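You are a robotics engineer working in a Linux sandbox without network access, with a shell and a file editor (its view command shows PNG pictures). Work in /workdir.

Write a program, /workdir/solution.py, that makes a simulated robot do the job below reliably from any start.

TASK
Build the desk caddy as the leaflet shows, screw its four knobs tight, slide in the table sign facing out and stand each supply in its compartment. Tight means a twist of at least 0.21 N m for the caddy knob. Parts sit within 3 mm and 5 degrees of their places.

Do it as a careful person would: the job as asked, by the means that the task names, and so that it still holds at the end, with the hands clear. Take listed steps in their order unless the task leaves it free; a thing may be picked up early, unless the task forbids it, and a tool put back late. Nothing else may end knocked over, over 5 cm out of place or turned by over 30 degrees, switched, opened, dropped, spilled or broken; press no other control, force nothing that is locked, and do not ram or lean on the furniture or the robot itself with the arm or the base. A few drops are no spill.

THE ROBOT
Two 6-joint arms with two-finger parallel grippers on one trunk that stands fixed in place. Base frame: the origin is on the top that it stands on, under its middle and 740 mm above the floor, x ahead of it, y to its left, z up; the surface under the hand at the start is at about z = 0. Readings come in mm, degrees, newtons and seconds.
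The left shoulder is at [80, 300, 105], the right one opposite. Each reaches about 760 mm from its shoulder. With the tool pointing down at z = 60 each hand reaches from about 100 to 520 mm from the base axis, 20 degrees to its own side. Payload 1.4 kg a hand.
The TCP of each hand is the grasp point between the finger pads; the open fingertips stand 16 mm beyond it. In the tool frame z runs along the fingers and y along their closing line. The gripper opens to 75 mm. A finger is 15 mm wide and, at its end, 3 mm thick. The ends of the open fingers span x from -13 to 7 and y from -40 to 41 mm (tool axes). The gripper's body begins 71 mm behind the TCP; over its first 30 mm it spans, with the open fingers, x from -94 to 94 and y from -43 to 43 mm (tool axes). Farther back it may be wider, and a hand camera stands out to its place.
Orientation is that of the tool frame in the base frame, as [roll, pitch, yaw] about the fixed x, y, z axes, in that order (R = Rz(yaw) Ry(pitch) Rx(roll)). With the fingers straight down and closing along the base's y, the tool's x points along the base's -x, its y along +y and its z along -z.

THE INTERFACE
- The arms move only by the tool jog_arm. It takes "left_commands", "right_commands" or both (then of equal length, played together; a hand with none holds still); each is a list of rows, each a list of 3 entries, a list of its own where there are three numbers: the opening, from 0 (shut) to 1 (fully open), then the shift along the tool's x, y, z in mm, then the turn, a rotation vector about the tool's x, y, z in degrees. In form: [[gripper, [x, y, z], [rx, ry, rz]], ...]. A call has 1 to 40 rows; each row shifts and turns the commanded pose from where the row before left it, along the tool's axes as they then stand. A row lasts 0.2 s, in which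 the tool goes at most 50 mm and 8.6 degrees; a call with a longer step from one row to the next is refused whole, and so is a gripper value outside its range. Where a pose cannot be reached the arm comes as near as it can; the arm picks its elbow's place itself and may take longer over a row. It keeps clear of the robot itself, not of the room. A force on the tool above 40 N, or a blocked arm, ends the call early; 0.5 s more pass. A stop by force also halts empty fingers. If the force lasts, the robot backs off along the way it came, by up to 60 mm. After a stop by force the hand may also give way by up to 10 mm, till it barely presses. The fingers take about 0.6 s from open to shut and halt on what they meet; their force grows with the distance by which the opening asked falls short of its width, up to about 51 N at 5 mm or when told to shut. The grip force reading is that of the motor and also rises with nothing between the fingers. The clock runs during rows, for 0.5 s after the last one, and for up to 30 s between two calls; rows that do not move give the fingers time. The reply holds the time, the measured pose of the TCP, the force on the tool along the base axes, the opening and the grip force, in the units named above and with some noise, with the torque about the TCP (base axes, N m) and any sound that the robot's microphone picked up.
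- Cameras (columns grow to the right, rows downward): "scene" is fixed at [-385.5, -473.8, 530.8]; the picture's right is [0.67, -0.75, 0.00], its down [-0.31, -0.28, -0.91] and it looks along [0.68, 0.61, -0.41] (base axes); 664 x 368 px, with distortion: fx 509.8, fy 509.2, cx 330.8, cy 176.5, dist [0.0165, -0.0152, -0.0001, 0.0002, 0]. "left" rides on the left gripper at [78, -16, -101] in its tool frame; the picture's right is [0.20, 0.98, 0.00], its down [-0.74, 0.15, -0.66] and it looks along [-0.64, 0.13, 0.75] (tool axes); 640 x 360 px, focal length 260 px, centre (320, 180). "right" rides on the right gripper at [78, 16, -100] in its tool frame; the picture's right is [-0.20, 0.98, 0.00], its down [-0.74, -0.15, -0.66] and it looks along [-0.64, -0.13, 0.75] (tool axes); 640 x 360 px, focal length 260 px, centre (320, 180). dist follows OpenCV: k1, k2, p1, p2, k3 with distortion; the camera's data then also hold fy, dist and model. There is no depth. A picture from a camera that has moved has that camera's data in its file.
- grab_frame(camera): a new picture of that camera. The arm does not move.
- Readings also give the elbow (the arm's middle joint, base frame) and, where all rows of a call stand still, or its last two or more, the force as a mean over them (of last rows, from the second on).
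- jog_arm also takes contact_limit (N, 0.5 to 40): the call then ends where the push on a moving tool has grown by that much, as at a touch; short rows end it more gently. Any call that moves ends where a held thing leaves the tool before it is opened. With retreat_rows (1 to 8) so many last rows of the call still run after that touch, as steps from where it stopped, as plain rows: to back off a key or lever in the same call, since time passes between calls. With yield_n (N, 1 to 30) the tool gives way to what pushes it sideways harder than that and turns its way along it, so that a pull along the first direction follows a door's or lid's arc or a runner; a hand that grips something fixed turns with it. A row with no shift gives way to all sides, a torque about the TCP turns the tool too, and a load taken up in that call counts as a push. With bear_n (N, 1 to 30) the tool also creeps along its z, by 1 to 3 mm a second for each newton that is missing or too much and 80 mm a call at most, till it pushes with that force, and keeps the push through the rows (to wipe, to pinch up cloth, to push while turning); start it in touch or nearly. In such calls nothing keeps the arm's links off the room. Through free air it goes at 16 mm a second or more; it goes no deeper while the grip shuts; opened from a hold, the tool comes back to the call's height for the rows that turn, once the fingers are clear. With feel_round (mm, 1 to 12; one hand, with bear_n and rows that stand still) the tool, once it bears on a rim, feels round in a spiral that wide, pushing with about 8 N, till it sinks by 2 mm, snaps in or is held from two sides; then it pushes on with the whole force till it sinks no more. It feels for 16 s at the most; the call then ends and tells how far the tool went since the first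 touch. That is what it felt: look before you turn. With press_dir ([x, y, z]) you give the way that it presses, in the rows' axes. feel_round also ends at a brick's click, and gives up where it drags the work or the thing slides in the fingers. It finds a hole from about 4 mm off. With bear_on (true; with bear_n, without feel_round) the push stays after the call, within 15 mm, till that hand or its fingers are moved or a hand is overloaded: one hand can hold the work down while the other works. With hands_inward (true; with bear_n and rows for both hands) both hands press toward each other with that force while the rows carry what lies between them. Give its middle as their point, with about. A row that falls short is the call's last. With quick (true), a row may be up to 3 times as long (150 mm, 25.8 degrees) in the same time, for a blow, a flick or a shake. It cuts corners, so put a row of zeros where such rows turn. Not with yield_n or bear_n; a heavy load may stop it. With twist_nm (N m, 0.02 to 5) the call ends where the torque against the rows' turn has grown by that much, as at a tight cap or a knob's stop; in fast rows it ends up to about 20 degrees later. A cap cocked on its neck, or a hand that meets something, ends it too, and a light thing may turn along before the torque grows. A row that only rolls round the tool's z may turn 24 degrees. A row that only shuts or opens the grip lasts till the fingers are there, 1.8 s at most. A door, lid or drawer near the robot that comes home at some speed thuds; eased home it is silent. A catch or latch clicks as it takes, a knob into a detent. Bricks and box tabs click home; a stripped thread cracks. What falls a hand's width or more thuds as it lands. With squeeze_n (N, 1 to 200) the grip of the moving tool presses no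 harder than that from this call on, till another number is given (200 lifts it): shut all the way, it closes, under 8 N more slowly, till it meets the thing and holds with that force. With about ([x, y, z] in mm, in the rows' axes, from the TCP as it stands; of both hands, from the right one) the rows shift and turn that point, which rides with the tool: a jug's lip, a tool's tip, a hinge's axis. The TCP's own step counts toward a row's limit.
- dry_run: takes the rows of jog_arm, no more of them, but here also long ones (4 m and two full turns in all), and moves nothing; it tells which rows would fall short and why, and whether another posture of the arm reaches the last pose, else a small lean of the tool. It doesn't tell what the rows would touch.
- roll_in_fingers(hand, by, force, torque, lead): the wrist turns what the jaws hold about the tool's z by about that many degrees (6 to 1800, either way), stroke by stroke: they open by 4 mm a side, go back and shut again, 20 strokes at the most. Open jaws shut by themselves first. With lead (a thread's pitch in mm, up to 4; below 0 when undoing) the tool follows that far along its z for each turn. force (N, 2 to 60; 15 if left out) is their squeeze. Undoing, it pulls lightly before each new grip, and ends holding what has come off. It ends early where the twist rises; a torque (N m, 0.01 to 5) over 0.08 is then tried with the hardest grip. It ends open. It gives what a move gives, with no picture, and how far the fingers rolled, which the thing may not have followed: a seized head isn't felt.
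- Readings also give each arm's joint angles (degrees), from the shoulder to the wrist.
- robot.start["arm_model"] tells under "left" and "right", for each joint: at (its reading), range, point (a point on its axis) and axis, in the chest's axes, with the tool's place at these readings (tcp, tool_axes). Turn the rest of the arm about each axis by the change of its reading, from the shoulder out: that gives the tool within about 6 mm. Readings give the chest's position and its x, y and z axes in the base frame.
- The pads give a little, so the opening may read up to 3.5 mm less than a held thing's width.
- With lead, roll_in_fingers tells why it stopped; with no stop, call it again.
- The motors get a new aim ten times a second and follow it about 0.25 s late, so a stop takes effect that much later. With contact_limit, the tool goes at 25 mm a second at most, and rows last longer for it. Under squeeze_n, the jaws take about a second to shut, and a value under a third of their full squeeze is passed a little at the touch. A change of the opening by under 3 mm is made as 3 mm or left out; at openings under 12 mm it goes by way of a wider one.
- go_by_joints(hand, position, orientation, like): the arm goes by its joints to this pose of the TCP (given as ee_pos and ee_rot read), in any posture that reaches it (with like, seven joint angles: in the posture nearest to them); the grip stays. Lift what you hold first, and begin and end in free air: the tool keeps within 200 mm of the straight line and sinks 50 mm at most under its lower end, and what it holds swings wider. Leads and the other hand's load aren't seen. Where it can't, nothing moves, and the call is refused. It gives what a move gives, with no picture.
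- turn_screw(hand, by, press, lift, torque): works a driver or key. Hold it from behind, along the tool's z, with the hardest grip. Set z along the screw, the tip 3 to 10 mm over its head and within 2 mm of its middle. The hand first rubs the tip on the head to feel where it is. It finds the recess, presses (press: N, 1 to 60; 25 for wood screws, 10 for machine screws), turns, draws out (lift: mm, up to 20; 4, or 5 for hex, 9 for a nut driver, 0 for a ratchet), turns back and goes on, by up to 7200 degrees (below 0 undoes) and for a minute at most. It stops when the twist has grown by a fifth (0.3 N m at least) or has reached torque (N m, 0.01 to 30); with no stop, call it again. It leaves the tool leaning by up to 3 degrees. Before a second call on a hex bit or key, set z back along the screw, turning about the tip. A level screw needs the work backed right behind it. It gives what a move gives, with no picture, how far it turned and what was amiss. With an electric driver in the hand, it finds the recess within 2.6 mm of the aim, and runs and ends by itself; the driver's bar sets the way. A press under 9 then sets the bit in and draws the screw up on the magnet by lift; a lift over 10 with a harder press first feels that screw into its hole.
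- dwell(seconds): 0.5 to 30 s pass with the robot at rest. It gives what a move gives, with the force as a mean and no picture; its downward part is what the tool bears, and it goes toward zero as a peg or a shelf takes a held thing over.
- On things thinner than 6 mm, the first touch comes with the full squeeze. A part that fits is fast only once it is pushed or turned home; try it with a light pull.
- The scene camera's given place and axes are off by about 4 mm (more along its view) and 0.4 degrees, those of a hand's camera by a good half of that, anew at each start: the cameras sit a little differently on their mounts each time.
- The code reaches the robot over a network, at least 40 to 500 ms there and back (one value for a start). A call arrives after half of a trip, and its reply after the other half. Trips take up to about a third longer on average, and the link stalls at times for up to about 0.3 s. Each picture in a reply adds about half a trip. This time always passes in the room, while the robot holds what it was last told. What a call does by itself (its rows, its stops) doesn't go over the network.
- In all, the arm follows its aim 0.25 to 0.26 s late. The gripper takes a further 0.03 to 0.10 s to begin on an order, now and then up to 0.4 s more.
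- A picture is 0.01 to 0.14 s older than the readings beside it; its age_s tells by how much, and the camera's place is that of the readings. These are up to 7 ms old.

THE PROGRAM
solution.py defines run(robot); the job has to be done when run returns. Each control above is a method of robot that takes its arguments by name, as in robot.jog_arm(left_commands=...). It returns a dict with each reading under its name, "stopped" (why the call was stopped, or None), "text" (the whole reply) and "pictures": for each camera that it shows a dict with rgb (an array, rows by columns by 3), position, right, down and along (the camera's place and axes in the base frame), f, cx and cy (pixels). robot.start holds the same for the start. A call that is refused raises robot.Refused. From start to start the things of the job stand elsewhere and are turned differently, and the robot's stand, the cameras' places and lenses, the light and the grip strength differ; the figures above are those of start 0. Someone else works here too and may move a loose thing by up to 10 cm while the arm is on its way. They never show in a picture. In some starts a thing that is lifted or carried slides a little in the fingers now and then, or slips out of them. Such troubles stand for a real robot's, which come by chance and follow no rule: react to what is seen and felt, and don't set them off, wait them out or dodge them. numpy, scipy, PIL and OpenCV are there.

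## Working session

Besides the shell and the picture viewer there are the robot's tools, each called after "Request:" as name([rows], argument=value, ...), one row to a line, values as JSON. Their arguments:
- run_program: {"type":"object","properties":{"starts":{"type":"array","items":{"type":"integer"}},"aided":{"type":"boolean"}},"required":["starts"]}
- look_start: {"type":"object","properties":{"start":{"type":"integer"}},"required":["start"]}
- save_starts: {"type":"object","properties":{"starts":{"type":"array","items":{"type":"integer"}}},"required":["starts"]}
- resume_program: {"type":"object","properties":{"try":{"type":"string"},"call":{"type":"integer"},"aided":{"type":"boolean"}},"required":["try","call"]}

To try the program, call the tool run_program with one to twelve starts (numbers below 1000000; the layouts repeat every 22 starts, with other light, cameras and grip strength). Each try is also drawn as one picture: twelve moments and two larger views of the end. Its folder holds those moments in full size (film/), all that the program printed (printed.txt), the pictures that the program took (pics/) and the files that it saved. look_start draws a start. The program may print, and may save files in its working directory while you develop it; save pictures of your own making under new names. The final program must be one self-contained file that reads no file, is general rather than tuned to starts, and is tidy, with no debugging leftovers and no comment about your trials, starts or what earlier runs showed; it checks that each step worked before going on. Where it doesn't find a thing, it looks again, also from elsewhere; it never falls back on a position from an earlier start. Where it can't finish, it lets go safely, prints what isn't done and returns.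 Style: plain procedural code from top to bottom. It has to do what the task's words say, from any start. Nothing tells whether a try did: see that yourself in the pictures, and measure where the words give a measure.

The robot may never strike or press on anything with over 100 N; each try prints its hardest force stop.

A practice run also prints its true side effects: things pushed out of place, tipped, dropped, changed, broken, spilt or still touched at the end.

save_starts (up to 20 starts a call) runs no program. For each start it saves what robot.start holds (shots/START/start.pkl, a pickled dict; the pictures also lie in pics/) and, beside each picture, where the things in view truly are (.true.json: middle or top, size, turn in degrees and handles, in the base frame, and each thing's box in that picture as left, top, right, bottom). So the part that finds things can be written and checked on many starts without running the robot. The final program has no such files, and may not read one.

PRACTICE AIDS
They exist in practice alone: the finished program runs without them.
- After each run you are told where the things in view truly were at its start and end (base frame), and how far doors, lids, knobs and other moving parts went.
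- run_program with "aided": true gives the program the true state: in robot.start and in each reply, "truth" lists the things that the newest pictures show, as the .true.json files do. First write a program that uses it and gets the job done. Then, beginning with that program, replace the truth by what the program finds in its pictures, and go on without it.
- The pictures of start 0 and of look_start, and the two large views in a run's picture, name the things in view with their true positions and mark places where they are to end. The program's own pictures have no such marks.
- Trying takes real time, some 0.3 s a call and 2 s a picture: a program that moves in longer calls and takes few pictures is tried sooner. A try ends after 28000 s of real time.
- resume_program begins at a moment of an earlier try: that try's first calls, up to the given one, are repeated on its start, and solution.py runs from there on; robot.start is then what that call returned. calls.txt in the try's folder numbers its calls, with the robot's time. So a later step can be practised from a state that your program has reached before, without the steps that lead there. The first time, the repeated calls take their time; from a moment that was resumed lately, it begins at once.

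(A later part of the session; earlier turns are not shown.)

```bash
cd /workdir && cat src/bb_kinds.py src/f_survey.py src/g_finding.py
```

```text
# ---------------------------------------------------------------- the parts and supplies

def grasp_at(point, yaw=0, tilt=0, back=0):
    """The tool's pose in a thing's frame, with the middle of the pads at this point or back from it."""
    return pose(point, spin(Z, yaw) @ spin(Y, -tilt) @ DOWN) @ pose([2, 0, -back])


def grasps_round(height, step):
    return [grasp_at([0, 0, height], yaw, tilt, 7 * (tilt > 40)) for yaw in range(0, 360, step) for tilt in (-15, 0, 15, 30, 45, 60, 70)]


def grasps_across(height, xs=(0,), y=0, centred=False):
    """Grasps by the faces of a plate; a centred one has the fingers' broad part in the middle, not their pads."""
    return [upright(x, y, 0, yaw) @ grasp_at([(0.32 * tilt - 9.9) * centred, 0, height], 0, tilt)
            for x in xs for yaw in (0, 180) for tilt in ((10, 20, 30) if centred else (-15, 0, 10, 20, 30))]


def kind(name, model, marks, grasps, thickness, seats, entry, count=1, look_alike=1,
         rack=False, handles=(), squeeze=200, steepest=35, swing=(), release=0):
    """What is known about one kind of thing.

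    marks are points inside it, and look_alike counts the turns at which it looks much the same.
    seats are its places in the caddy; it begins to go in at entry above them and is let go at release.
    There the hand may tilt by steepest and must be able to turn by swing.
    handles are grasps by which it can move the caddy once it is built in.
    """
    return dict(name=name, model=model, marks=np.array(marks, float), colours=set(model["colours"]) - {OTHER},
                grasps=np.array(grasps), thickness=thickness, seats=np.array(seats), entry=entry, count=count,
                signs=np.zeros(look_alike), rack=rack, rests=[pose([0, 0, RACK_FLOOR * rack])], handles=np.array(handles),
                squeeze=squeeze, steepest=steepest, swing=swing, release=release,
                standoff=model["bounds"][1][Z] - grasps[0][Z, 3] + 42)


def rack_of(plate):
    """The part of a rack in which this plate stands."""
    reach = plate["model"]["bounds"][1][X] + 8
    return dict(model=make_model([(-reach, reach, -14, 14, -RACK_FLOOR, 13, BROWN)], step=20), pose=plate["pose"])


def plate_marks(middle=44):
    return [(0, 0, middle)] + [(x, 0, z) for x in (-40, -15, 15, 40) for z in (36, 52)]


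def wall_kind(name, colour, turn, grasps):
    return kind(name + " wall", WALL[colour], plate_marks(), grasps, 8.8, [upright(0, 0, 0, turn) @ upright(0, -STUD, FLOOR)],
                62.6, look_alike=2, rack=True, handles=grasps_across(56, (-24, 24), centred=True) if colour != RED else ())


def supply_kind(name, model, height, x, y):
    return kind(name, model, [(0, 0, z) for z in (55, 25, 40, 80, 95)], grasps_round(height, 15),
                2 * model["cylinders"][:, 2].max(), [upright(x, y, FLOOR, turn) for turn in range(0, 360, 15)], 62, squeeze=15)


RACK_FLOOR = 5.0
RACK_MARKS = [(x, y, 4) for x in (-22, 0, 22) for y in (-8, 8)]
POSTS = [kind("post", POST, [(0, 0, z) for z in (45, 30, 56)] + [(x, y, 50) for x in (-8, 8) for y in (-8, 8)],
              grasps_round(56, 90), 24, [upright(x, y, POCKET_FLOOR, 90 * k) for k, (x, y) in enumerate(CORNERS)], 73.5,
              count=4, look_alike=4, handles=grasps_round(56, 90))]
WALLS = [wall_kind("red", RED, 0, grasps_across(53.5, y=2.2, centred=True))] + [
    wall_kind(name, colour, turn, grasps_across(46, y=2.2)) for name, colour, turn in
    (("yellow", YELLOW, 90), ("green", GREEN, 180), ("blue", BLUE, 270))]
LOWERS = [kind("lower divider", LOWER, plate_marks(24), grasps_across(44), 4,
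               [upright(0, 0, FLOOR, turn) for turn in (0, 180)], 62, rack=True)]
UPPERS = [kind("upper divider", UPPER, plate_marks(), grasps_across(50, (-25, 25), centred=True), 4,
               [upright(0, 0, FLOOR, turn) for turn in (90, 270)], 62, rack=True)]
KNOBS = [kind("knob", KNOB, [(0, 0, 8)] + [(x, y, 7) for x in (-6, 6) for y in (-6, 6)],
              [grasp_at([0, 0, 8], yaw, tilt, 12) @ pose([-2, 0, 0]) for yaw in range(0, 360, 15) for tilt in (0, 20, 40)], 27.6,
              [upright(x, y, RIM + 0.6, turn) for x, y in CORNERS for turn in range(0, 360, 15)], 7.4,
              count=4, steepest=5, swing=(-50, -100))]
SIGNS = [kind("table sign", SIGN, [(x, 0, z) for x in (0, -17, 17) for z in (42, 28)],
              [grasp_at([0, 0, 34], yaw, tilt, 17) @ pose([-4, 0, 0]) for yaw in (0, 180) for tilt in (-15, 0, 15, 30)], 3,
              [upright(0, -58.45, 38)], 34.3, look_alike=2, rack=True, release=4)]
SUPPLIES = [supply_kind("glue bottle", BOTTLE, 82, 25, 25),
            supply_kind("crayon tube", CRAYONS, 88, -25, -25),
            supply_kind("glue stick", STICK, 95, 25, -25),
            supply_kind("pencil tube", PENCILS, 98, -25, 25)]
STEPS = [POSTS, WALLS, LOWERS, UPPERS, KNOBS, SIGNS] + [[supply] for supply in SUPPLIES]
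KINDS = SUPPLIES + WALLS + UPPERS + LOWERS + SIGNS + POSTS + KNOBS


# ---------------------------------------------------------------- finding everything on the table

def table_places(step):
    """A grid over the part of the table that the arms may reach."""
    return np.stack(np.meshgrid(np.arange(-100, 721, step), np.arange(-1000, 1061, step), [0.0], indexing="ij"), -1)[:, :, 0]


def seen_at(view, image, points):
    """The image's values where these points appear."""
    return sample(image, project(view, points.reshape(-1, 3)).reshape(-1, points.shape[-2], 2)).reshape(points.shape[:-1])


def widened(view, colour, pixels):
    return cv2.dilate(view["like"][colour].astype(np.float32), np.ones((pixels, pixels)))


def base_guesses(views):
    """Poses at which a view shows a wooden square with the four stripes round it, the best first."""
    guesses, places = [], table_places(10).reshape(-1, 3)
    inner = np.array([(x, y, FLOOR) for x in (-40, 0, 40) for y in (-40, 0, 40)])
    stripe = np.array([(x, y, FLOOR) for x in (-22, 0, 22) for y in (-54, -63, -72)])
    for view in views:
        sight = sight_of(view["camera"], view["free"], places)
        near = np.flatnonzero((sight > 0.15) & (places[:, X] < 480))
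        near = near[seen_at(view, view["like"][WOOD], places[near, None] + inner).mean(1) > 0.5] if len(near) else near
        if len(near):
            poses = (pose(places[near])[:, None] @ pose(R=spin(Z, np.arange(0, 360.0, 10))))[:800].reshape(-1, 4, 4)
            stripes = [seen_at(view, widened(view, colour, 5), apply(poses @ upright(0, 0, 0, 90 * k), stripe))
                       for k, colour in enumerate((RED, YELLOW, GREEN, BLUE))]
            scores = np.reshape(stripes, (4, -1, 3, 3)).max(3).mean((0, 2))
            scores *= seen_at(view, view["like"][WOOD], apply(poses, inner)).mean(1)
            guesses.append((scores.max() * sight[near[scores.argmax() // 36]] ** 0.2, poses[scores.argmax()], view))
    return sorted(guesses, key=lambda guess: -guess[0])


def nearest_hands(job, place):
    return sorted(job["hands"], key=lambda hand: np.linalg.norm(arm_root(hand) - place))


def places_near(hand, radius):
    places = table_places(45).reshape(-1, 3)
    return places[(np.linalg.norm(places - arm_root(hand), axis=1) < radius) & (places[:, X] < 560)]


def get_bearings(job):
    """Looks over the table with both hands, finds the base and calibrates on it; returns the views."""
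    views, sightings = [], []
    open_views = {hand: [look(job, hand)] for hand in SIDE}
    for hand in SIDE:
        park(job, hand)
        open_views[hand].append(look(job, hand))
        set_opening(job, hand, 0)
    for _ in range(3):
        for hand in SIDE:
            views += look_over(job, hand, places_near(hand, 680), 8, [v for v in views if v["hand"] == hand])
            measure_tint(job, [v for v in views + open_views[hand] if v["hand"] == hand])
            measure_mount(job, open_views[hand])
        for view in views:
            place_camera(job, view)
        for score, job["caddy"]["pose"], view in base_guesses(views)[:6]:
            note("base guess", score, job["caddy"]["pose"][:2, 3], yaw_of(job["caddy"]["pose"]))
            if sight_base(job, view, sightings, 18):
                break
        if sightings:
            break
    else:
        raise RuntimeError("the base is nowhere to be seen")
    job["caddy"]["state"] = "loose"
    for hand in nearest_hands(job, job["caddy"]["pose"][:3, 3]):
        if not calibrate(job, hand, sightings, views):
            job["hands"].remove(hand)
    for view in views:
        place_camera(job, view)
    return [view for view in views if view["hand"] in job["hands"]]


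def table_share(views, points):
    """For each point, how much of the sight of it goes through to the bare table."""
    sight, table = np.zeros((2, len(points)))
    for view in views:
        weight = clear_sight(view, points)
        weight = weight ** 2 * (weight > 0.04)
        sight, table = sight + weight, table + weight * view["like"][TABLE][nearest_pixels(view, points)]
    return table / (sight + 1e-9)


def map_room(job, views):
    """Notes where the leaflets and the walls begin, and where the table is covered by something unknown."""
    for view in views:
        note_cover(job, view)
    places = table_places(10)
    x, y = places[:, 0, X], places[0, :, Y]
    bare = table_share(views, places.reshape(-1, 3)).reshape(len(x), len(y)) > 0.15
    covered = ~ndimage.binary_opening(bare, np.ones((3, 3))) & (x > NEAREST_LEAFLET)[:, None]
    far = np.where(ndimage.binary_opening(covered, np.ones((7, 9))), x[:, None], x[-1]).min(0) - 5
    job["far edge"], job["back wall"] = (y, ndimage.minimum_filter1d(far, 5)), np.percentile(far, 85)
    lanes = y[bare[x < NEAREST_LEAFLET].mean(0) > 0.25]
    job["side edges"] = (lanes.min(initial=-NEAREST_WALL), lanes.max(initial=NEAREST_WALL))
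    job["clutter"] = KDTree(places[~bare][is_vacant(job, places[~bare], 25), :2])


def note_cover(job, view):
    """Notes for each pixel how far off the nearest known thing is that covers it."""
    view["cover"] = np.full(view["rgb"].shape[:2], 1e4, np.float32)
    middles = [(apply(inv(view["camera"]) @ t["pose"], t["model"]["points"].mean(0)), t) for t in standing_things(job)]
    for middle, thing in sorted(middles, key=lambda m: -m[0][Z]):
        if middle[Z] > 80:
            outline = project(view, apply(thing["pose"], thing["model"]["points"])).astype(np.int32)
            cv2.fillConvexPoly(view["cover"], cv2.convexHull(outline), float(middle[Z]))


def clear_sight(view, points):
    """How well the view shows each point, where no known thing is in the way."""
    depth = apply(inv(view["camera"]), points)[..., Z]
    return sight_of(view["camera"], view["free"], points) * (depth < view["cover"][nearest_pixels(view, points)])


def agreement(views, poses, marks, colours):
    """For each pose, how well the views agree that these marks have one of these colours."""
    points = apply(poses, np.array(marks, float))
    sight, match = np.full(points.shape[:2], 0.1), np.zeros(points.shape[:2])
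    for view in views:
        near = np.flatnonzero(sight_of(view["camera"], view["free"], points[:, 0]) > 0.06)
        weight = clear_sight(view, points[near].reshape(-1, 3)).reshape(-1, len(marks))
        image = np.max([widened(view, colour, 4) for colour in colours], 0)
        sight[near] += weight
        match[near] += weight * image[nearest_pixels(view, points[near])].T
    return (match / sight).mean(1)


def is_vacant(job, places, margin=8):
    """Which of these places on the table are not taken by anything known."""
    spots = places[:, None] * [1, 1, 0] + [0, 0, 8]
    return np.min([gap_to_room(job, spots, 0)] + [gap_to_thing(t, spots, margin) for t in standing_things(job)], 0) > 0


def solitude(job, places):
    """Less than 1 for places within something large and unknown."""
    return 1 - 0.5 * ramp(job["clutter"].query_ball_point(places[:, :2], 60, return_length=True), 20, 50)


def likely_poses(job, views, thing):
    """Where the thing may be, the best first: its colours are there and not round about."""
    marks, colours, (reach, _, top) = thing["marks"], thing["colours"], thing["model"]["bounds"][1]
    places = table_places(6).reshape(-1, 3)
    places = places[is_vacant(job, places)]
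    first = agreement(views, pose(places) @ thing["rest"], marks[(marks[:, :2] == 0).all(1)], colours)
    first -= agreement(views, pose(places + [0, 0, top + 15]), [(0, 0, 0)], colours) / 2
    places = places[np.argsort(-first * solitude(job, places))[:max(1, min(700, (first > 0.2).sum()))]]
    poses = (pose(places)[:, None] @ turned(thing["rest"], range(0, 360, 10) if has_heading(thing) else [0])).reshape(-1, 4, 4)
    about = [*(spin(Z, np.arange(0, 360.0, 90)) @ [reach + 14, 0, 0.7 * top]), (0, 0, top + 14)]
    scores = (agreement(views, poses, marks, colours) - agreement(views, poses, about, colours)) * solitude(job, poses[:, :3, 3])
    if thing["rack"]:
        scores *= ramp(agreement(views, poses, RACK_MARKS, [BROWN]), -0.1, 0.5)
    found = []
    while len(found) < 5 + thing["count"] and scores.max() > 0.15:
        found.append(poses[scores.argmax()])
        note("likely", thing["name"], scores.max(), found[-1][:2, 3], yaw_of(found[-1]))
        scores[np.linalg.norm((poses - found[-1])[:, :2, 3], axis=1) < 35] = 0
    return found


def confirm(job, views, thing):
    """Fits the thing to the views that show its supposed place best; tells how well they bear it out."""
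    corners, marks = apply(thing["pose"], np.array(thing["model"]["bounds"])), apply(thing["pose"], thing["marks"])
    sights = np.array([sight_of(v["camera"], v["free"], corners).min() * (clear_sight(v, marks) > 0).mean() for v in views])
    places, matches = [], []
    for n in np.argsort(-sights)[:min(6, (sights > 0.06).sum())]:
        matches.append(locate(job, views[n], thing, 12))
        if matches[-1]:
            places.append(thing["pose"][:3, 3].copy())
            thing["pose"] = levelled(pose(np.median(places, 0), thing["pose"][:3, :3]), thing["rest"])
    note("confirm", thing["name"], thing["pose"][:2, 3], np.array(matches))
    return sum(sorted(matches)[-3:]) / np.clip(len(matches), 1.3, 3)


def find(job, views, kind):
    """Looks in the views for the lost things of this kind."""
    for rest in kind["rests"]:
        lost, candidates = [t for t in lost_things(job) if t["name"] == kind["name"]], []
        for view in views if lost else []:
            note_cover(job, view)
        for guess in likely_poses(job, views, dict(lost[0], rest=rest)) if lost else []:
            seen = dict(lost[0], rest=rest, pose=guess, signs=0 * lost[0]["signs"], state="loose")
            candidates.append((confirm(job, views, seen), seen))
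        for match, seen in sorted(candidates, key=lambda c: -c[0]):
            if lost and match > 0.45 and is_vacant(job, seen["pose"][None, :3, 3])[0]:
                lost.pop(0).update(seen)
                job["racks"] += [rack_of(seen)] * seen["rack"]
                note("found", seen["name"], match, seen["pose"][:3, 3], yaw_of(seen["pose"]), seen["signs"])


def lost_things(job):
    return [t for t in job["things"] if t["state"] == "lost"]


def find_caddy(job, views):
    """Looks in the views for the caddy near where it was."""
    seen = [dict(job["caddy"]) for _ in views]
    matches = [locate(job, view, caddy, 112) for view, caddy in zip(views, seen)]
    if max(matches, default=0) > 0.4:
        job["caddy"].update(seen[np.argmax(matches)], state="loose")


def look_round(job, places, count, earlier=()):
    """Takes up to count pictures of these places with each hand that is near them."""
    views = []
    for hand in job["hands"]:
        near = places[np.linalg.norm(places - arm_root(hand), axis=1) < 660]
        if len(near) > len(places) / 5:
            views += look_over(job, hand, near[::1 + len(near) // 400], count, [*earlier, *views])
    return views


def survey(job):
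    """Maps the table and finds the things on it, with closer looks at all that is not bare table."""
    views = get_bearings(job)
    map_room(job, views)
    for _ in range(3):
        views += look_round(job, np.pad(job["clutter"].data, ((0, 0), (0, 1))), 4, views)
        for kind in KINDS:
            find(job, views, kind)
        map_room(job, views)
        if not lost_things(job):
            break
    job["floor"] = OVER_CLUTTER


def search(job, thing):
    """Looks for a lost thing, first round where it was last seen and then farther off."""
    job["floor"], views, places = OVER_EVERYTHING, [], table_places(25).reshape(-1, 3)
    for hand in [hand for hand in job["hands"] if not job["held"][hand]]:
        job["opening"][hand] = 0
    for radius, count in ((150, 3), (300, 4), (2000, 8)):
        near = places[np.linalg.norm(places - thing.get("pose", job["caddy"]["pose"])[:3, 3], axis=1) < radius]
        views += look_round(job, near[gap_to_room(job, near[:, None], 0) > 0], count, views)
        if thing is job["caddy"]:
            find_caddy(job, views)
        else:
            find(job, views, thing)
        if thing["state"] != "lost":
            job["floor"] = OVER_CLUTTER
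            return
    raise RuntimeError(f"the {thing['name']} is nowhere to be seen")
```

```bash
cd /workdir && cat src/e_looking.py
```

```text
# ---------------------------------------------------------------- looking with the hand cameras

VIEW_SLOPES = np.array([1.23, 0.69], np.float32)
ON_TABLE = [30, 30, 2.5, 0.7, 0.7, 20]
IN_FINGERS = [1.5, 1, 0.7, 0.5, 1.0, 0.5]
SLIDES = np.array([pose([x, 0, z], spin(Y, turn)) for x in range(-8, 9, 2) for z in range(-8, 17, 2) for turn in range(-18, 19, 3)])


def look(job, hand):
    picture, width = job["robot"].grab_frame(camera=hand)["pictures"][hand], job["reading"][hand + "_gripper_width"]
    view = dict(rgb=picture["rgb"], like=colour_maps(picture["rgb"], job["tint"][hand]), focal=picture["f"],
                centre=np.array([picture["cx"], picture["cy"]]) - 0.5, hand=hand, joints=motor_joints(job, hand),
                fingers=finger_model(width), free=open_view(job, hand, width))
    place_camera(job, view)
    if job["held"][hand]:
        job["held"][hand]["pose"] = view["tool"] @ job["held"][hand]["grip"]
    return view


def place_camera(job, view):
    view["tool"] = true_pose(job, view["hand"], view["joints"])
    view["camera"] = view["tool"] @ job["mount"][view["hand"]]


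def scene(job, view, thing):
    """The thing, followed by all that may hide it in this view or lie behind it."""
    around = standing_things(job) + [t for t in [job["held"][view["hand"]]] if t]
    near = [t for t in around if t is not thing and np.linalg.norm((t["pose"] - thing["pose"])[:2, 3]) < 170]
    return [thing, dict(model=view["fingers"], pose=view["tool"])] + near


def measure_tint(job, views):
    """Learns how the table looks to a camera: it fills most of the ground near the robot."""
    places = table_places(20).reshape(-1, 3)
    places = places[(places[:, X] < NEAREST_LEAFLET) & (np.abs(places[:, Y]) < NEAREST_WALL)]
    found = np.hstack([log_colours(v["rgb"])[:, *nearest_pixels(v, places[sight_of(v["camera"], v["free"], places) > 0.1])]
                       for v in views])
    tint = job["tint"][views[0]["hand"]] = np.median(found[:, found[2] > np.median(found[2]) - 0.4], 1)
    for view in views:
        view["like"] = colour_maps(view["rgb"], tint)


def measure_mount(job, views):
    """Finds where the camera really sits on its hand from the outline of the open fingers."""
    hand, found = views[0]["hand"], []
    for view in views:
        place_camera(job, view)
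        fingers = dict(model=view["fingers"], pose=view["tool"])
        share = fit(view, [fingers], [2.5, 2.5, 2.5, 0.25, 0.25, 0.25], stages=[(match_by_colour, 16)] + ROUGH_TO_FINE)
        found.append((share, inv(fingers["pose"]) @ view["camera"]))
    job["mount"][hand] = max(found, key=lambda f: f[0])[1]


def open_view(job, hand, width):
    """A coarse picture of where the hand does not block its camera's view."""
    grid = np.stack(np.meshgrid(np.linspace(-1, 1, 80) * VIEW_SLOPES[0], np.linspace(-1, 1, 45) * VIEW_SLOPES[1], [1.0]), -1)
    mount, held = job["mount"][hand], job["held"][hand]
    bodies = [dict(model=finger_model(width), pose=np.eye(4))] + ([dict(held, pose=held["grip"])] if held else [])
    free = cast(bodies, mount[:3, 3], grid.reshape(-1, 3) @ mount[:3, :3].T)[1] < 0
    return cv2.erode(free.reshape(45, 80).astype(np.uint8), np.ones((3, 3)), borderValue=0)


def sight_of(cameras, free, points):
    """How well a camera at each of these poses sees each point: 0 if hidden, 1 if near and from above."""
    local = apply(inv(cameras), points).astype(np.float32)
    slopes = local[..., :2] / np.maximum(local[..., 2:], 1) / VIEW_SLOPES
    columns, rows = np.moveaxis(((np.clip(slopes, -1, 1) + 1) * [39.5, 22]).round().astype(int), -1, 0)
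    distance = np.linalg.norm(local, axis=-1)
    return free[rows, columns] * np.minimum(1, (300 / distance) ** 2) * ramp(cameras[..., 2, 3:] / distance, 0.15, 0.6)


def viewpoints(job, hand, points, count=1500):
    """Free postures that see some of these points, and how well each sees each of them."""
    q = job["random"].uniform([-140, -65, 15, 10, 50, -110], [140, 75, 150, 82, 130, 110], (30000, 6))
    tools = true_pose(job, hand, q)
    useful = (tools[:, 2, 2] < -0.55) & (tools[:, 2, 3] > job["floor"] + 25) & (tools[:, 2, 3] < 340)
    q, cameras = q[useful], tools[useful] @ job["mount"][hand]
    width = job["reading"][hand + "_gripper_width"]
    free = open_view(job, hand, width)
    promise = sight_of(cameras, free, points[::1 + len(points) // 40]).mean(1)
    chosen = np.argsort(-promise * job["random"].uniform(0.2, 1, len(q)))[:count]
    gaps, heights = clearance(job, hand, q[chosen], width, job["held"][hand])
    chosen = chosen[(promise[chosen] > 0) & (gaps > 30) & (heights > job["floor"] + 10)]
    return q[chosen], sight_of(cameras[chosen], free, points)


def effort(job, hand, postures):
    return np.abs(postures - job["aim"][hand]).sum(-1)


def look_over(job, hand, points, count, earlier=()):
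    """Takes pictures that together show these points best, beyond what the earlier ones show."""
    postures, sight = viewpoints(job, hand, points, 4000)
    known = sum((sight_of(v["camera"], v["free"], points) for v in earlier), np.zeros(len(points)))
    wanted, views = np.ones(len(postures)), []
    for _ in range(4 * count * (len(postures) > 0)):
        gain = wanted * (np.log(known + sight + 0.1) - np.log(known + 0.1)).sum(1)
        best = np.argmax(gain / (600 + effort(job, hand, postures)))
        wanted *= ramp(np.abs(postures - postures[best]).sum(1), 0, 90)
        if travel_if_free(job, hand, postures[best]):
            views.append(look(job, hand))
            known = known + sight[best]
        if len(views) == count:
            break
    return views


# ---------------------------------------------------------------- calibration

def solve_errors(job, sightings):
    """Joint errors and shifts of both arms, and the base's place, that explain all sightings of the base."""
    base = job["caddy"]
    usual = np.tile([3, 3, 3, 3, 3, 3, 4, 4, 4.0], 2)

    def misfit(x):
        errors = dict(job, error=dict(left=x[:9], right=x[9:18]))
        found = np.array([true_pose(errors, hand, q) @ seen for hand, q, seen, _ in sightings])
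        noise = np.array([s[3] for s in sightings])[:, None] * [0.7, 0.7, 0.7, 0.25, 0.25, 0.2]
        return np.r_[(offset(upright(x[18], x[19], 0, x[20]), found) / noise).ravel(), x[:18] / usual]

    start = np.r_[job["error"]["left"], job["error"]["right"], base["pose"][:2, 3], yaw_of(base["pose"])]
    x = least_squares(misfit, start, loss="soft_l1", f_scale=2).x
    job["error"] = dict(left=x[:9], right=x[9:18])
    base["pose"] = upright(x[18], x[19], 0, x[20])


def most_telling(job, hand, postures, done):
    """The posture whose picture adds most to what is known about the arm's errors."""
    def slopes(q):
        def base_seen(error):
            return inv(true_pose(dict(error={hand: error}), hand, q)) @ job["caddy"]["pose"]
        return np.stack([offset(base_seen(np.zeros(9)), base_seen(e)) for e in np.eye(9)], -1) / np.c_[[1, 1, 1, 0.3, 0.3, 0.3]]

    known = np.eye(9) / 9 + sum((s.T @ s for s in map(slopes, done)), np.zeros((9, 9)))
    new = slopes(postures)
    gain = np.linalg.slogdet(known + np.swapaxes(new, 1, 2) @ new)[1]
    return postures[np.argmax(gain - 0.004 * effort(job, hand, postures))]


def sight_base(job, view, sightings, span):
    """Fits the base freely to this view and, if it is there, learns from it."""
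    seen = dict(job["caddy"])
    bodies = [seen, dict(model=view["fingers"], pose=view["tool"])]
    for reach, step, turns, blur in ((span, 6, range(-12, 13, 4), 5), (9, 3, (-3, 0, 3), 3)):
        poses = shifted(seen["pose"], reach, step, turns)
        seen["pose"] = poses[outline_scores(view, bodies, poses, blur).argmax()]
    share = fit(view, bodies, [30, 30, 20, 5, 5, 10], stages=[(match_by_colour, 14)] * 2 + ROUGH_TO_FINE)
    note("sight base", view["hand"], share, colour_share(view, bodies), offset(job["caddy"]["pose"], seen["pose"]))
    if share < 0.5 or colour_share(view, bodies) < 0.5:
        return False
    away = np.linalg.norm((view["camera"] - seen["pose"])[:3, 3])
    sightings.append((view["hand"], view["joints"], inv(view["tool"]) @ seen["pose"], max(1, (away / 280) ** 2)))
    solve_errors(job, sightings)
    return True


def calibrate(job, hand, sightings, views):
    """Looks at the base from several postures to learn how the real hand differs from its readings."""
    done, outline = [], np.array([(x, y, 10) for x in (-75, 0, 75) for y in (-75, 0, 75)])
    for attempt in range(14):
        if attempt in (0, 2):
            postures, sight = viewpoints(job, hand, apply(job["caddy"]["pose"], outline), 3000)
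            whole = sight.min(1)
            postures = postures[whole > max(0.12, 0.5 * whole.max(initial=0))][:250]
        if len(done) == 8 or len(postures) == 0:
            break
        q = most_telling(job, hand, postures, done)
        postures = postures[(postures != q).any(1)]
        if travel_if_free(job, hand, q):
            views.append(look(job, hand))
            if sight_base(job, views[-1], sightings, 72 if len(done) < 3 else 24):
                done.append(views[-1]["joints"])
    return len(done) >= 4


# ---------------------------------------------------------------- finding one thing again

def groove_signs(view, bodies):
    """For each quarter turn of a post, evidence that its grooves are on those sides, from its top and its faces."""
    eye, solid = view["camera"][:3, 3], dict(model=SOLID_POST, pose=bodies[0]["pose"])
    signs = np.zeros(4)
    for k, side in enumerate(solid["pose"] @ pose(R=spin(Z, 90.0 * np.arange(4)))):
        spots = [(8.5, 66)] * 2
        if apply(inv(side), eye)[X] - 12 > 0.6 * abs(apply(inv(side), eye)[Y]):
            spots += [(12, z) for z in (25, 35, 45, 55)]
        points = apply(side, np.array([(x, y, z) for x, z in spots for y in (0, -7.5, 7.5)]))
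        pixels = project(view, points)
        seen = (inside(view, pixels) & (cast([solid] + bodies[1:], eye, points - eye)[0] > 0.99)).reshape(-1, 3).all(1)
        colours = np.log(sample(view["rgb"], pixels[None])[0] + 6).reshape(-1, 3, 3)
        contrast = np.linalg.norm(colours[:, :1] - colours[:, 1:], axis=2).min(1)
        signs[k] = (np.minimum(contrast, 0.5) - 0.17)[seen].sum()
    return signs + np.roll(signs, -1)


def face_signs(view, ways, around):
    """Evidence for each of two ways round of a plate, from the patches where they would look different."""
    outline = np.vstack([project(view, apply(way["pose"], way["model"]["points"])) for way in ways])
    (u0, v0), (u1, v1) = np.clip([outline.min(0), outline.max(0)], 0, np.array(view["rgb"].shape[1::-1]) - 1).astype(int)
    rows, columns = np.mgrid[v0:v1 + 1, u0:u1 + 1]
    directions, expected = rays(view, np.stack([columns, rows], -1).reshape(-1, 2)), []
    for way in ways:
        _, who, colour = cast([way] + around, view["camera"][:3, 3], directions)
        expected.append(np.where(who == 0, colour, OTHER).reshape(rows.shape))
    differ = ndimage.binary_opening(expected[0] != expected[1], np.ones((2, 2)))
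    return np.array([(view["like"][mine, rows, columns] - 0.5)[differ & (mine != OTHER)].sum(dtype=float) / 30 for mine in expected])


def has_heading(thing):
    return len(thing["model"]["low"]) > 0 or thing["rest"][Z, Z] < 0.9


def likely_starts(view, bodies, span):
    """Poses within span from which to fit the first body, the most promising first."""
    thing = bodies[0]
    start, turns = thing["pose"], range(-45, 45, 9) if thing["model"] is POST else range(-20, 21, 4)
    for reach, step, angles, blur in [(span, 8, range(-42, 43, 6), 6)] * (span > 40) + [(min(span, 28), 4, turns, 4)] * (span > 10):
        poses = shifted(start, reach, step, angles if has_heading(thing) else [0])
        poses = poses[np.argsort(-outline_scores(view, [dict(thing, pose=start)] + bodies[1:], poses, blur))]
        start = poses[0]
    yield start
    if span > 10:
        yield thing["pose"]
        for _ in range(min(4, len(poses) // 30)):
            poses = poses[np.abs(offset(poses[0], poses)).max(1) > 7]
            yield poses[0]


def fit_on_table(view, thing, around, span, tries, turn=0):
    """A copy of the thing, turned about its own upright, at the pose within span that fits the view best."""
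    flip, fits = upright(0, 0, 0, turn), []
    thing = dict(thing, pose=thing["pose"] @ flip, rest=thing["rest"] @ flip)
    leeway = own_axes(thing["rest"], ON_TABLE) * [1, 1, 1, 1, 1, 1 if len(thing["model"]["low"]) else 1e-3]
    for start in likely_starts(view, [thing] + around, span):
        seen, poses = dict(thing, pose=start), shifted(start, 4, 1.5, (-3, 0, 3) if has_heading(thing) else [0])
        seen["pose"] = poses[outline_scores(view, [seen] + around, poses, 2).argmax()]
        expected = raised(levelled(seen["pose"], seen["rest"]), np.clip((seen["pose"] - seen["rest"])[Z, 3], -5, 5))
        seen["share"] = fit(view, [seen] + around, leeway, expected, ROUGH_TO_FINE[1:])
        seen["match"] = seen["share"] * colour_share(view, [seen] + around)
        fits.append(seen)
        if seen["share"] > 0.75 and seen["match"] > 0.4 or len(fits) == tries:
            break
    return max(fits, key=lambda seen: seen["share"] + seen["match"])


def locate(job, view, thing, span=6, tries=1):
    """Fits a standing thing to this view within span of where it was; tells how well it matches, 0 if it is not there."""
    around = scene(job, view, thing)[1:] + [rack_of(thing)] * thing["rack"]
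    seen, count = fit_on_table(view, thing, around, span, tries), len(thing["signs"])
    if count > 1:
        if count == 2:
            signs = face_signs(view, [seen, fit_on_table(view, thing, around, span, tries, 180)], around)
        else:
            signs = groove_signs(view, [seen] + around)
        signs = np.maximum(signs - signs.max(), -3) * min(1.0, 200 / np.linalg.norm((view["camera"] - seen["pose"])[:3, 3])) ** 2
        note("signs", signs, thing["signs"])
        signs += thing["signs"] * (np.abs(offset(thing["pose"], seen["pose"])) < 25).all()
        if signs.argmax():
            seen = fit_on_table(view, seen, around, 12, tries, 360 / count * signs.argmax())
        seen["signs"] = np.roll(signs, -signs.argmax())
    note("locate", thing["name"], seen["share"], seen["match"] / max(seen["share"], 0.01), offset(thing["pose"], seen["pose"]))
    if seen["share"] < 0.4 or seen["match"] < 0.3 * seen["share"]:
        return 0
    thing.update(seen)
    return seen["match"]


def own_axes(T, leeway):
    """A leeway along and about the outer axes, put into those of the pose T."""
    return (np.reshape(leeway, (2, 3)) @ np.abs(T[:3, :3])).ravel()


def locate_in_hand(job, view, thing):
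    """Fits the held thing to this view, also as if it had slid; tells whether it is in the fingers.

    Between flat pads it can only shift in their plane and turn about their closing line.
    The grip is the median of the last fits that agree.
    """
    tool, around, fits = view["tool"], scene(job, view, thing)[1:], []
    slides = tool @ SLIDES @ thing["flat grip"]
    slid = slides[outline_scores(view, [thing] + around, slides, 2).argmax()]
    for start, expected, rough in ((thing["pose"], tool @ thing["flat grip"], ROUGH_TO_FINE[2:3]), (slid, slid, ROUGH_TO_FINE[1:3])):
        bodies = [dict(thing, pose=start)] + around
        fit(view, bodies, own_axes(thing["grip"], IN_FINGERS) * own_axes(thing["grip"], [1, 0.3, 1, 0.2, 1, 0.2]), expected, rough)
        share = fit(view, bodies, own_axes(thing["grip"], IN_FINGERS), expected, ROUGH_TO_FINE[3:])
        colours = colour_share(view, bodies)
        fits.append((share * colours * (share > 0.4 and colours > 0.3), inv(tool) @ bodies[0]["pose"]))
    match, grip = fits[int(fits[1][0] > 1.2 * fits[0][0])]
    note("in hand", thing["name"], fits[0][0], fits[1][0], offset(thing["grip"], grip), offset(thing["flat grip"], grip))
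    if not match:
        return False
    if np.abs(offset(thing["grip"], grip)).max() > 2:
        thing["flat grip"], thing["fits"] = flat_grip(inv(thing["flat grip"]), inv(grip)), []
    thing["fits"] = thing["fits"][-4:] + [offset(thing["flat grip"], grip)]
    thing["grip"] = nudge(thing["flat grip"], np.median(thing["fits"], 0))
    thing["pose"] = tool @ thing["grip"]
    return True


def flat_grip(grasp, found):
    """A thing's pose in the tool frame, by the grasp nearest to the found one that has the pads flat as in the given one."""
    return inv(nudge(grasp, offset(grasp, found) * [1, 0, 1, 0, 1, 0]))
```

```bash
cd /workdir && cat dev/sc3.py dev/x10.py; cat dev/fr2.py; cat tools/ev.sh tools/nt.sh; ls runs | tail -20
```

```text
exec(open('/workdir/dev/off.py').read())
S=pickle.load(open('/workdir/dev/sc.pkl','rb'));job=new_job(Fake(0))
q=np.array([s[1] for s in S if s[0]=='column' and 'body' in s[3]]);T=tool_at('left',q)
o=np.argsort(q[:,0])
for a,t in list(zip(q[o],T[o]))[::3]:
    J,_=arm_chain('left',a);print(a.round(0),'tcp',t[:3,3].round(0),'z',t[:3,2].round(1),'x',t[:3,0].round(1),'elbow',J[1].round(0),'wrist',J[2].round(0),J[3].round(0))
def main(robot):
    job=new_job(Spy(robot));hand='left';rng=np.random.default_rng(0);out=[];R=job['robot']
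    for h in SIDE: park(job,h)
    set_opening(job,'right',0,rest=3);set_opening(job,hand,47,rest=3)
    def goto(q):
        T=tool_at(hand,q);t0=DEV['t']
        job['reading']=R.go_by_joints(hand=hand,position=T[:3,3].tolist(),orientation=Rotation.from_matrix(T[:3,:3]).as_euler('xyz',degrees=True).tolist(),like=[q[0],q[1],0,*q[2:]])
        job['aim'][hand]=q;print('goto',round(DEV['t']-t0,1),q-motor_joints(job,hand),job['reading']['text'].split('\n')[-4:-2],job['reading']['stopped'])
    for q in (PARKED,np.array([20,20,70,75,90,0.]),np.array([20,20,70,75,90,0.]),PARKED):
        goto(q);drive(job,hand,[]);print('  then',q-motor_joints(job,hand))
        for s in (3,-3):
            drive(job,hand,joint_path(hand,job['aim'][hand],job['aim'][hand]+s,5,1));print('  step',s,job['aim'][hand]-motor_joints(job,hand))
    for kind,centre,r0,r1,z1,a0,a1,count in (('column',(60,-300),55,130,110,0,150,260),('mast',(-10,0),70,190,220,-60,130,260)):
        N=60000;r=rng.uniform(r0,r1,N);a=rng.uniform(a0,a1,N);P=np.c_[centre[0]+r*np.cos(np.radians(a)),centre[1]+r*np.sin(np.radians(a)),rng.uniform(10,z1,N)]
        T=pose(P,spin(Z,rng.uniform(0,360,N))@spin(Y,rng.uniform(-60,30,N))@DOWN);q=joints_for(hand,T);q=q[joint_room(q)>1]
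        (c,r),(l,lr)=arm_balls(job,hand,q,47);B=COLUMN_BALLS[:4] if kind=='column' else MAST_BALLS
        g=gap_to_balls(np.concatenate([c,l],-2),np.r_[r,lr],B[:,:3],B[:,3]);q=q[(g>-10)&(g<15)];n=0
        for goal in q:
            T=tool_at(hand,goal);o=(T[:3,3]-[*centre,0])*[1,1,0];out_q=joints_for(hand,pose(o/np.linalg.norm(o)*75)@T)
            if not joint_room(out_q)>0: continue
            mid=np.array([min(out_q[0],40),*out_q[1:]]);Q=np.vstack([np.linspace(job['aim'][hand],mid,8),np.linspace(mid,out_q,8)[1:],np.linspace(out_q,goal,26)[1:]]);path=tool_at(hand,Q)
            rows=[[47/75,s[:3].tolist(),s[3:].tolist()] for s in map(offset,path[:-1],path[1:])]
            try: t=R.dry_run(left_commands=rows)['text']
            except robot.Refused as e: print('refused',e);continue
            out.append((kind,Q,t));n+=1
            if n==count: break
    pickle.dump(out,open('dry.pkl','wb'));print(len(out))
exec(open('/workdir/dev/off.py').read())
D=pickle.load(open('/workdir/dev/drives.pkl','rb'))
import collections
G=collections.defaultdict(list)
last={};seg=collections.Counter();prev={}
for d in D:
    key=(d['run'],d['hand']);A=np.vstack([d['a'],d['path']]);run=last.get(key,np.zeros(6))
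    if key in prev and np.abs(prev[key]-d['a']).max()>1e-6: seg[key]+=1
    prev[key]=A[-1]
    for s in np.diff(A,axis=0): run=np.where(s*run>=0,run+s,s)
    last[key]=run
    if len(d['path']) and not d['stop'] and not d['opt']:
        G[key+(seg[key],)].append(np.r_[A[-1],d['q'],run,A[-1]-A[-2],tool_at(d['hand'],d['q'])[2,3]])
def torques(q):
    s=np.radians;p=q[:,1]+q[:,2]+q[:,3]-180
    w=-np.sin(s(p))*0.15*1.2+.03;e=w+np.sin(s(q[:,1]+q[:,2]-13.76))*.252*2.2;sh=e+np.sin(s(q[:,1]))*.264*3.7
    return np.c_[0*w,sh,e,w,np.sin(s(q[:,4]-90))*.15*1.2*np.cos(s(p)),0*w]
print(sorted([(k[0][4:],k[1][0],k[2],len(v)) for k,v in G.items() if len(v)>60]))
for key,R in G.items():
    R=np.array(R);h=key[1]
    if len(R)<100: continue
    tq=torques(R[:,:6]);m=(np.abs(R[:,12:18])>2.2)&(np.abs(R[:,18:24])<1.3);sg=np.sign(R[:,12:18]);T=tool_at(h,R[:,:6])
    def res(x):
        a=joints_for(h,nudge(np.eye(4),x[:6])@T);F=x[6:12]+np.abs(tq)*[0,x[12],0,0,0,0]
        return np.nan_to_num((a-R[:,6:12]-F*sg-tq*[0,x[13],x[14],0,0,0]))*m
    x=least_squares(lambda x:res(x).ravel(),np.r_[np.zeros(6),[.3]*6,.5,0,0],loss='cauchy',f_scale=.1).x;r=res(x)
    print(key[0][:12],h[0],key[2],len(R),'D',x[:6].round(1),'F',x[6:12],x[12:].round(2),'mad',np.array([np.median(np.abs(r[m[:,j],j])) for j in range(6)]))
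#!/bin/bash
# ev.sh RUNDIR [pattern] : main events
grep -E "${2:-Trouble|choice|STOPPED|seated|width|Traceback|Error}" /workdir/runs/$1/notes.txt | sed -E 's/  +/ /g; s/\[ /[/g; s/ \]/]/g' | cut -c1-${3:-130}
#!/bin/bash
# nt.sh RUNDIR FROM TO [exclude pattern] : notes between two calls
awk -v a=$2 -v b=$3 '{c=substr($1,2)+0; if(c>=a&&c<=b) print}' /workdir/runs/$1/notes.txt | grep -v -E "${4:-^$}" | sed -E 's/  +/ /g; s/\[ /[/g; s/ \]/]/g' | cut -c1-${5:-150}
026_start0
027_start0
027_start1
027_start13
028_start0
028_start1
028_start10
028_start13
028_start15
028_start3
029_start0
030_start0
031_start0
032_start110
032_start111
032_start113
032_start116
032_start120
032_start123
033_start0
```

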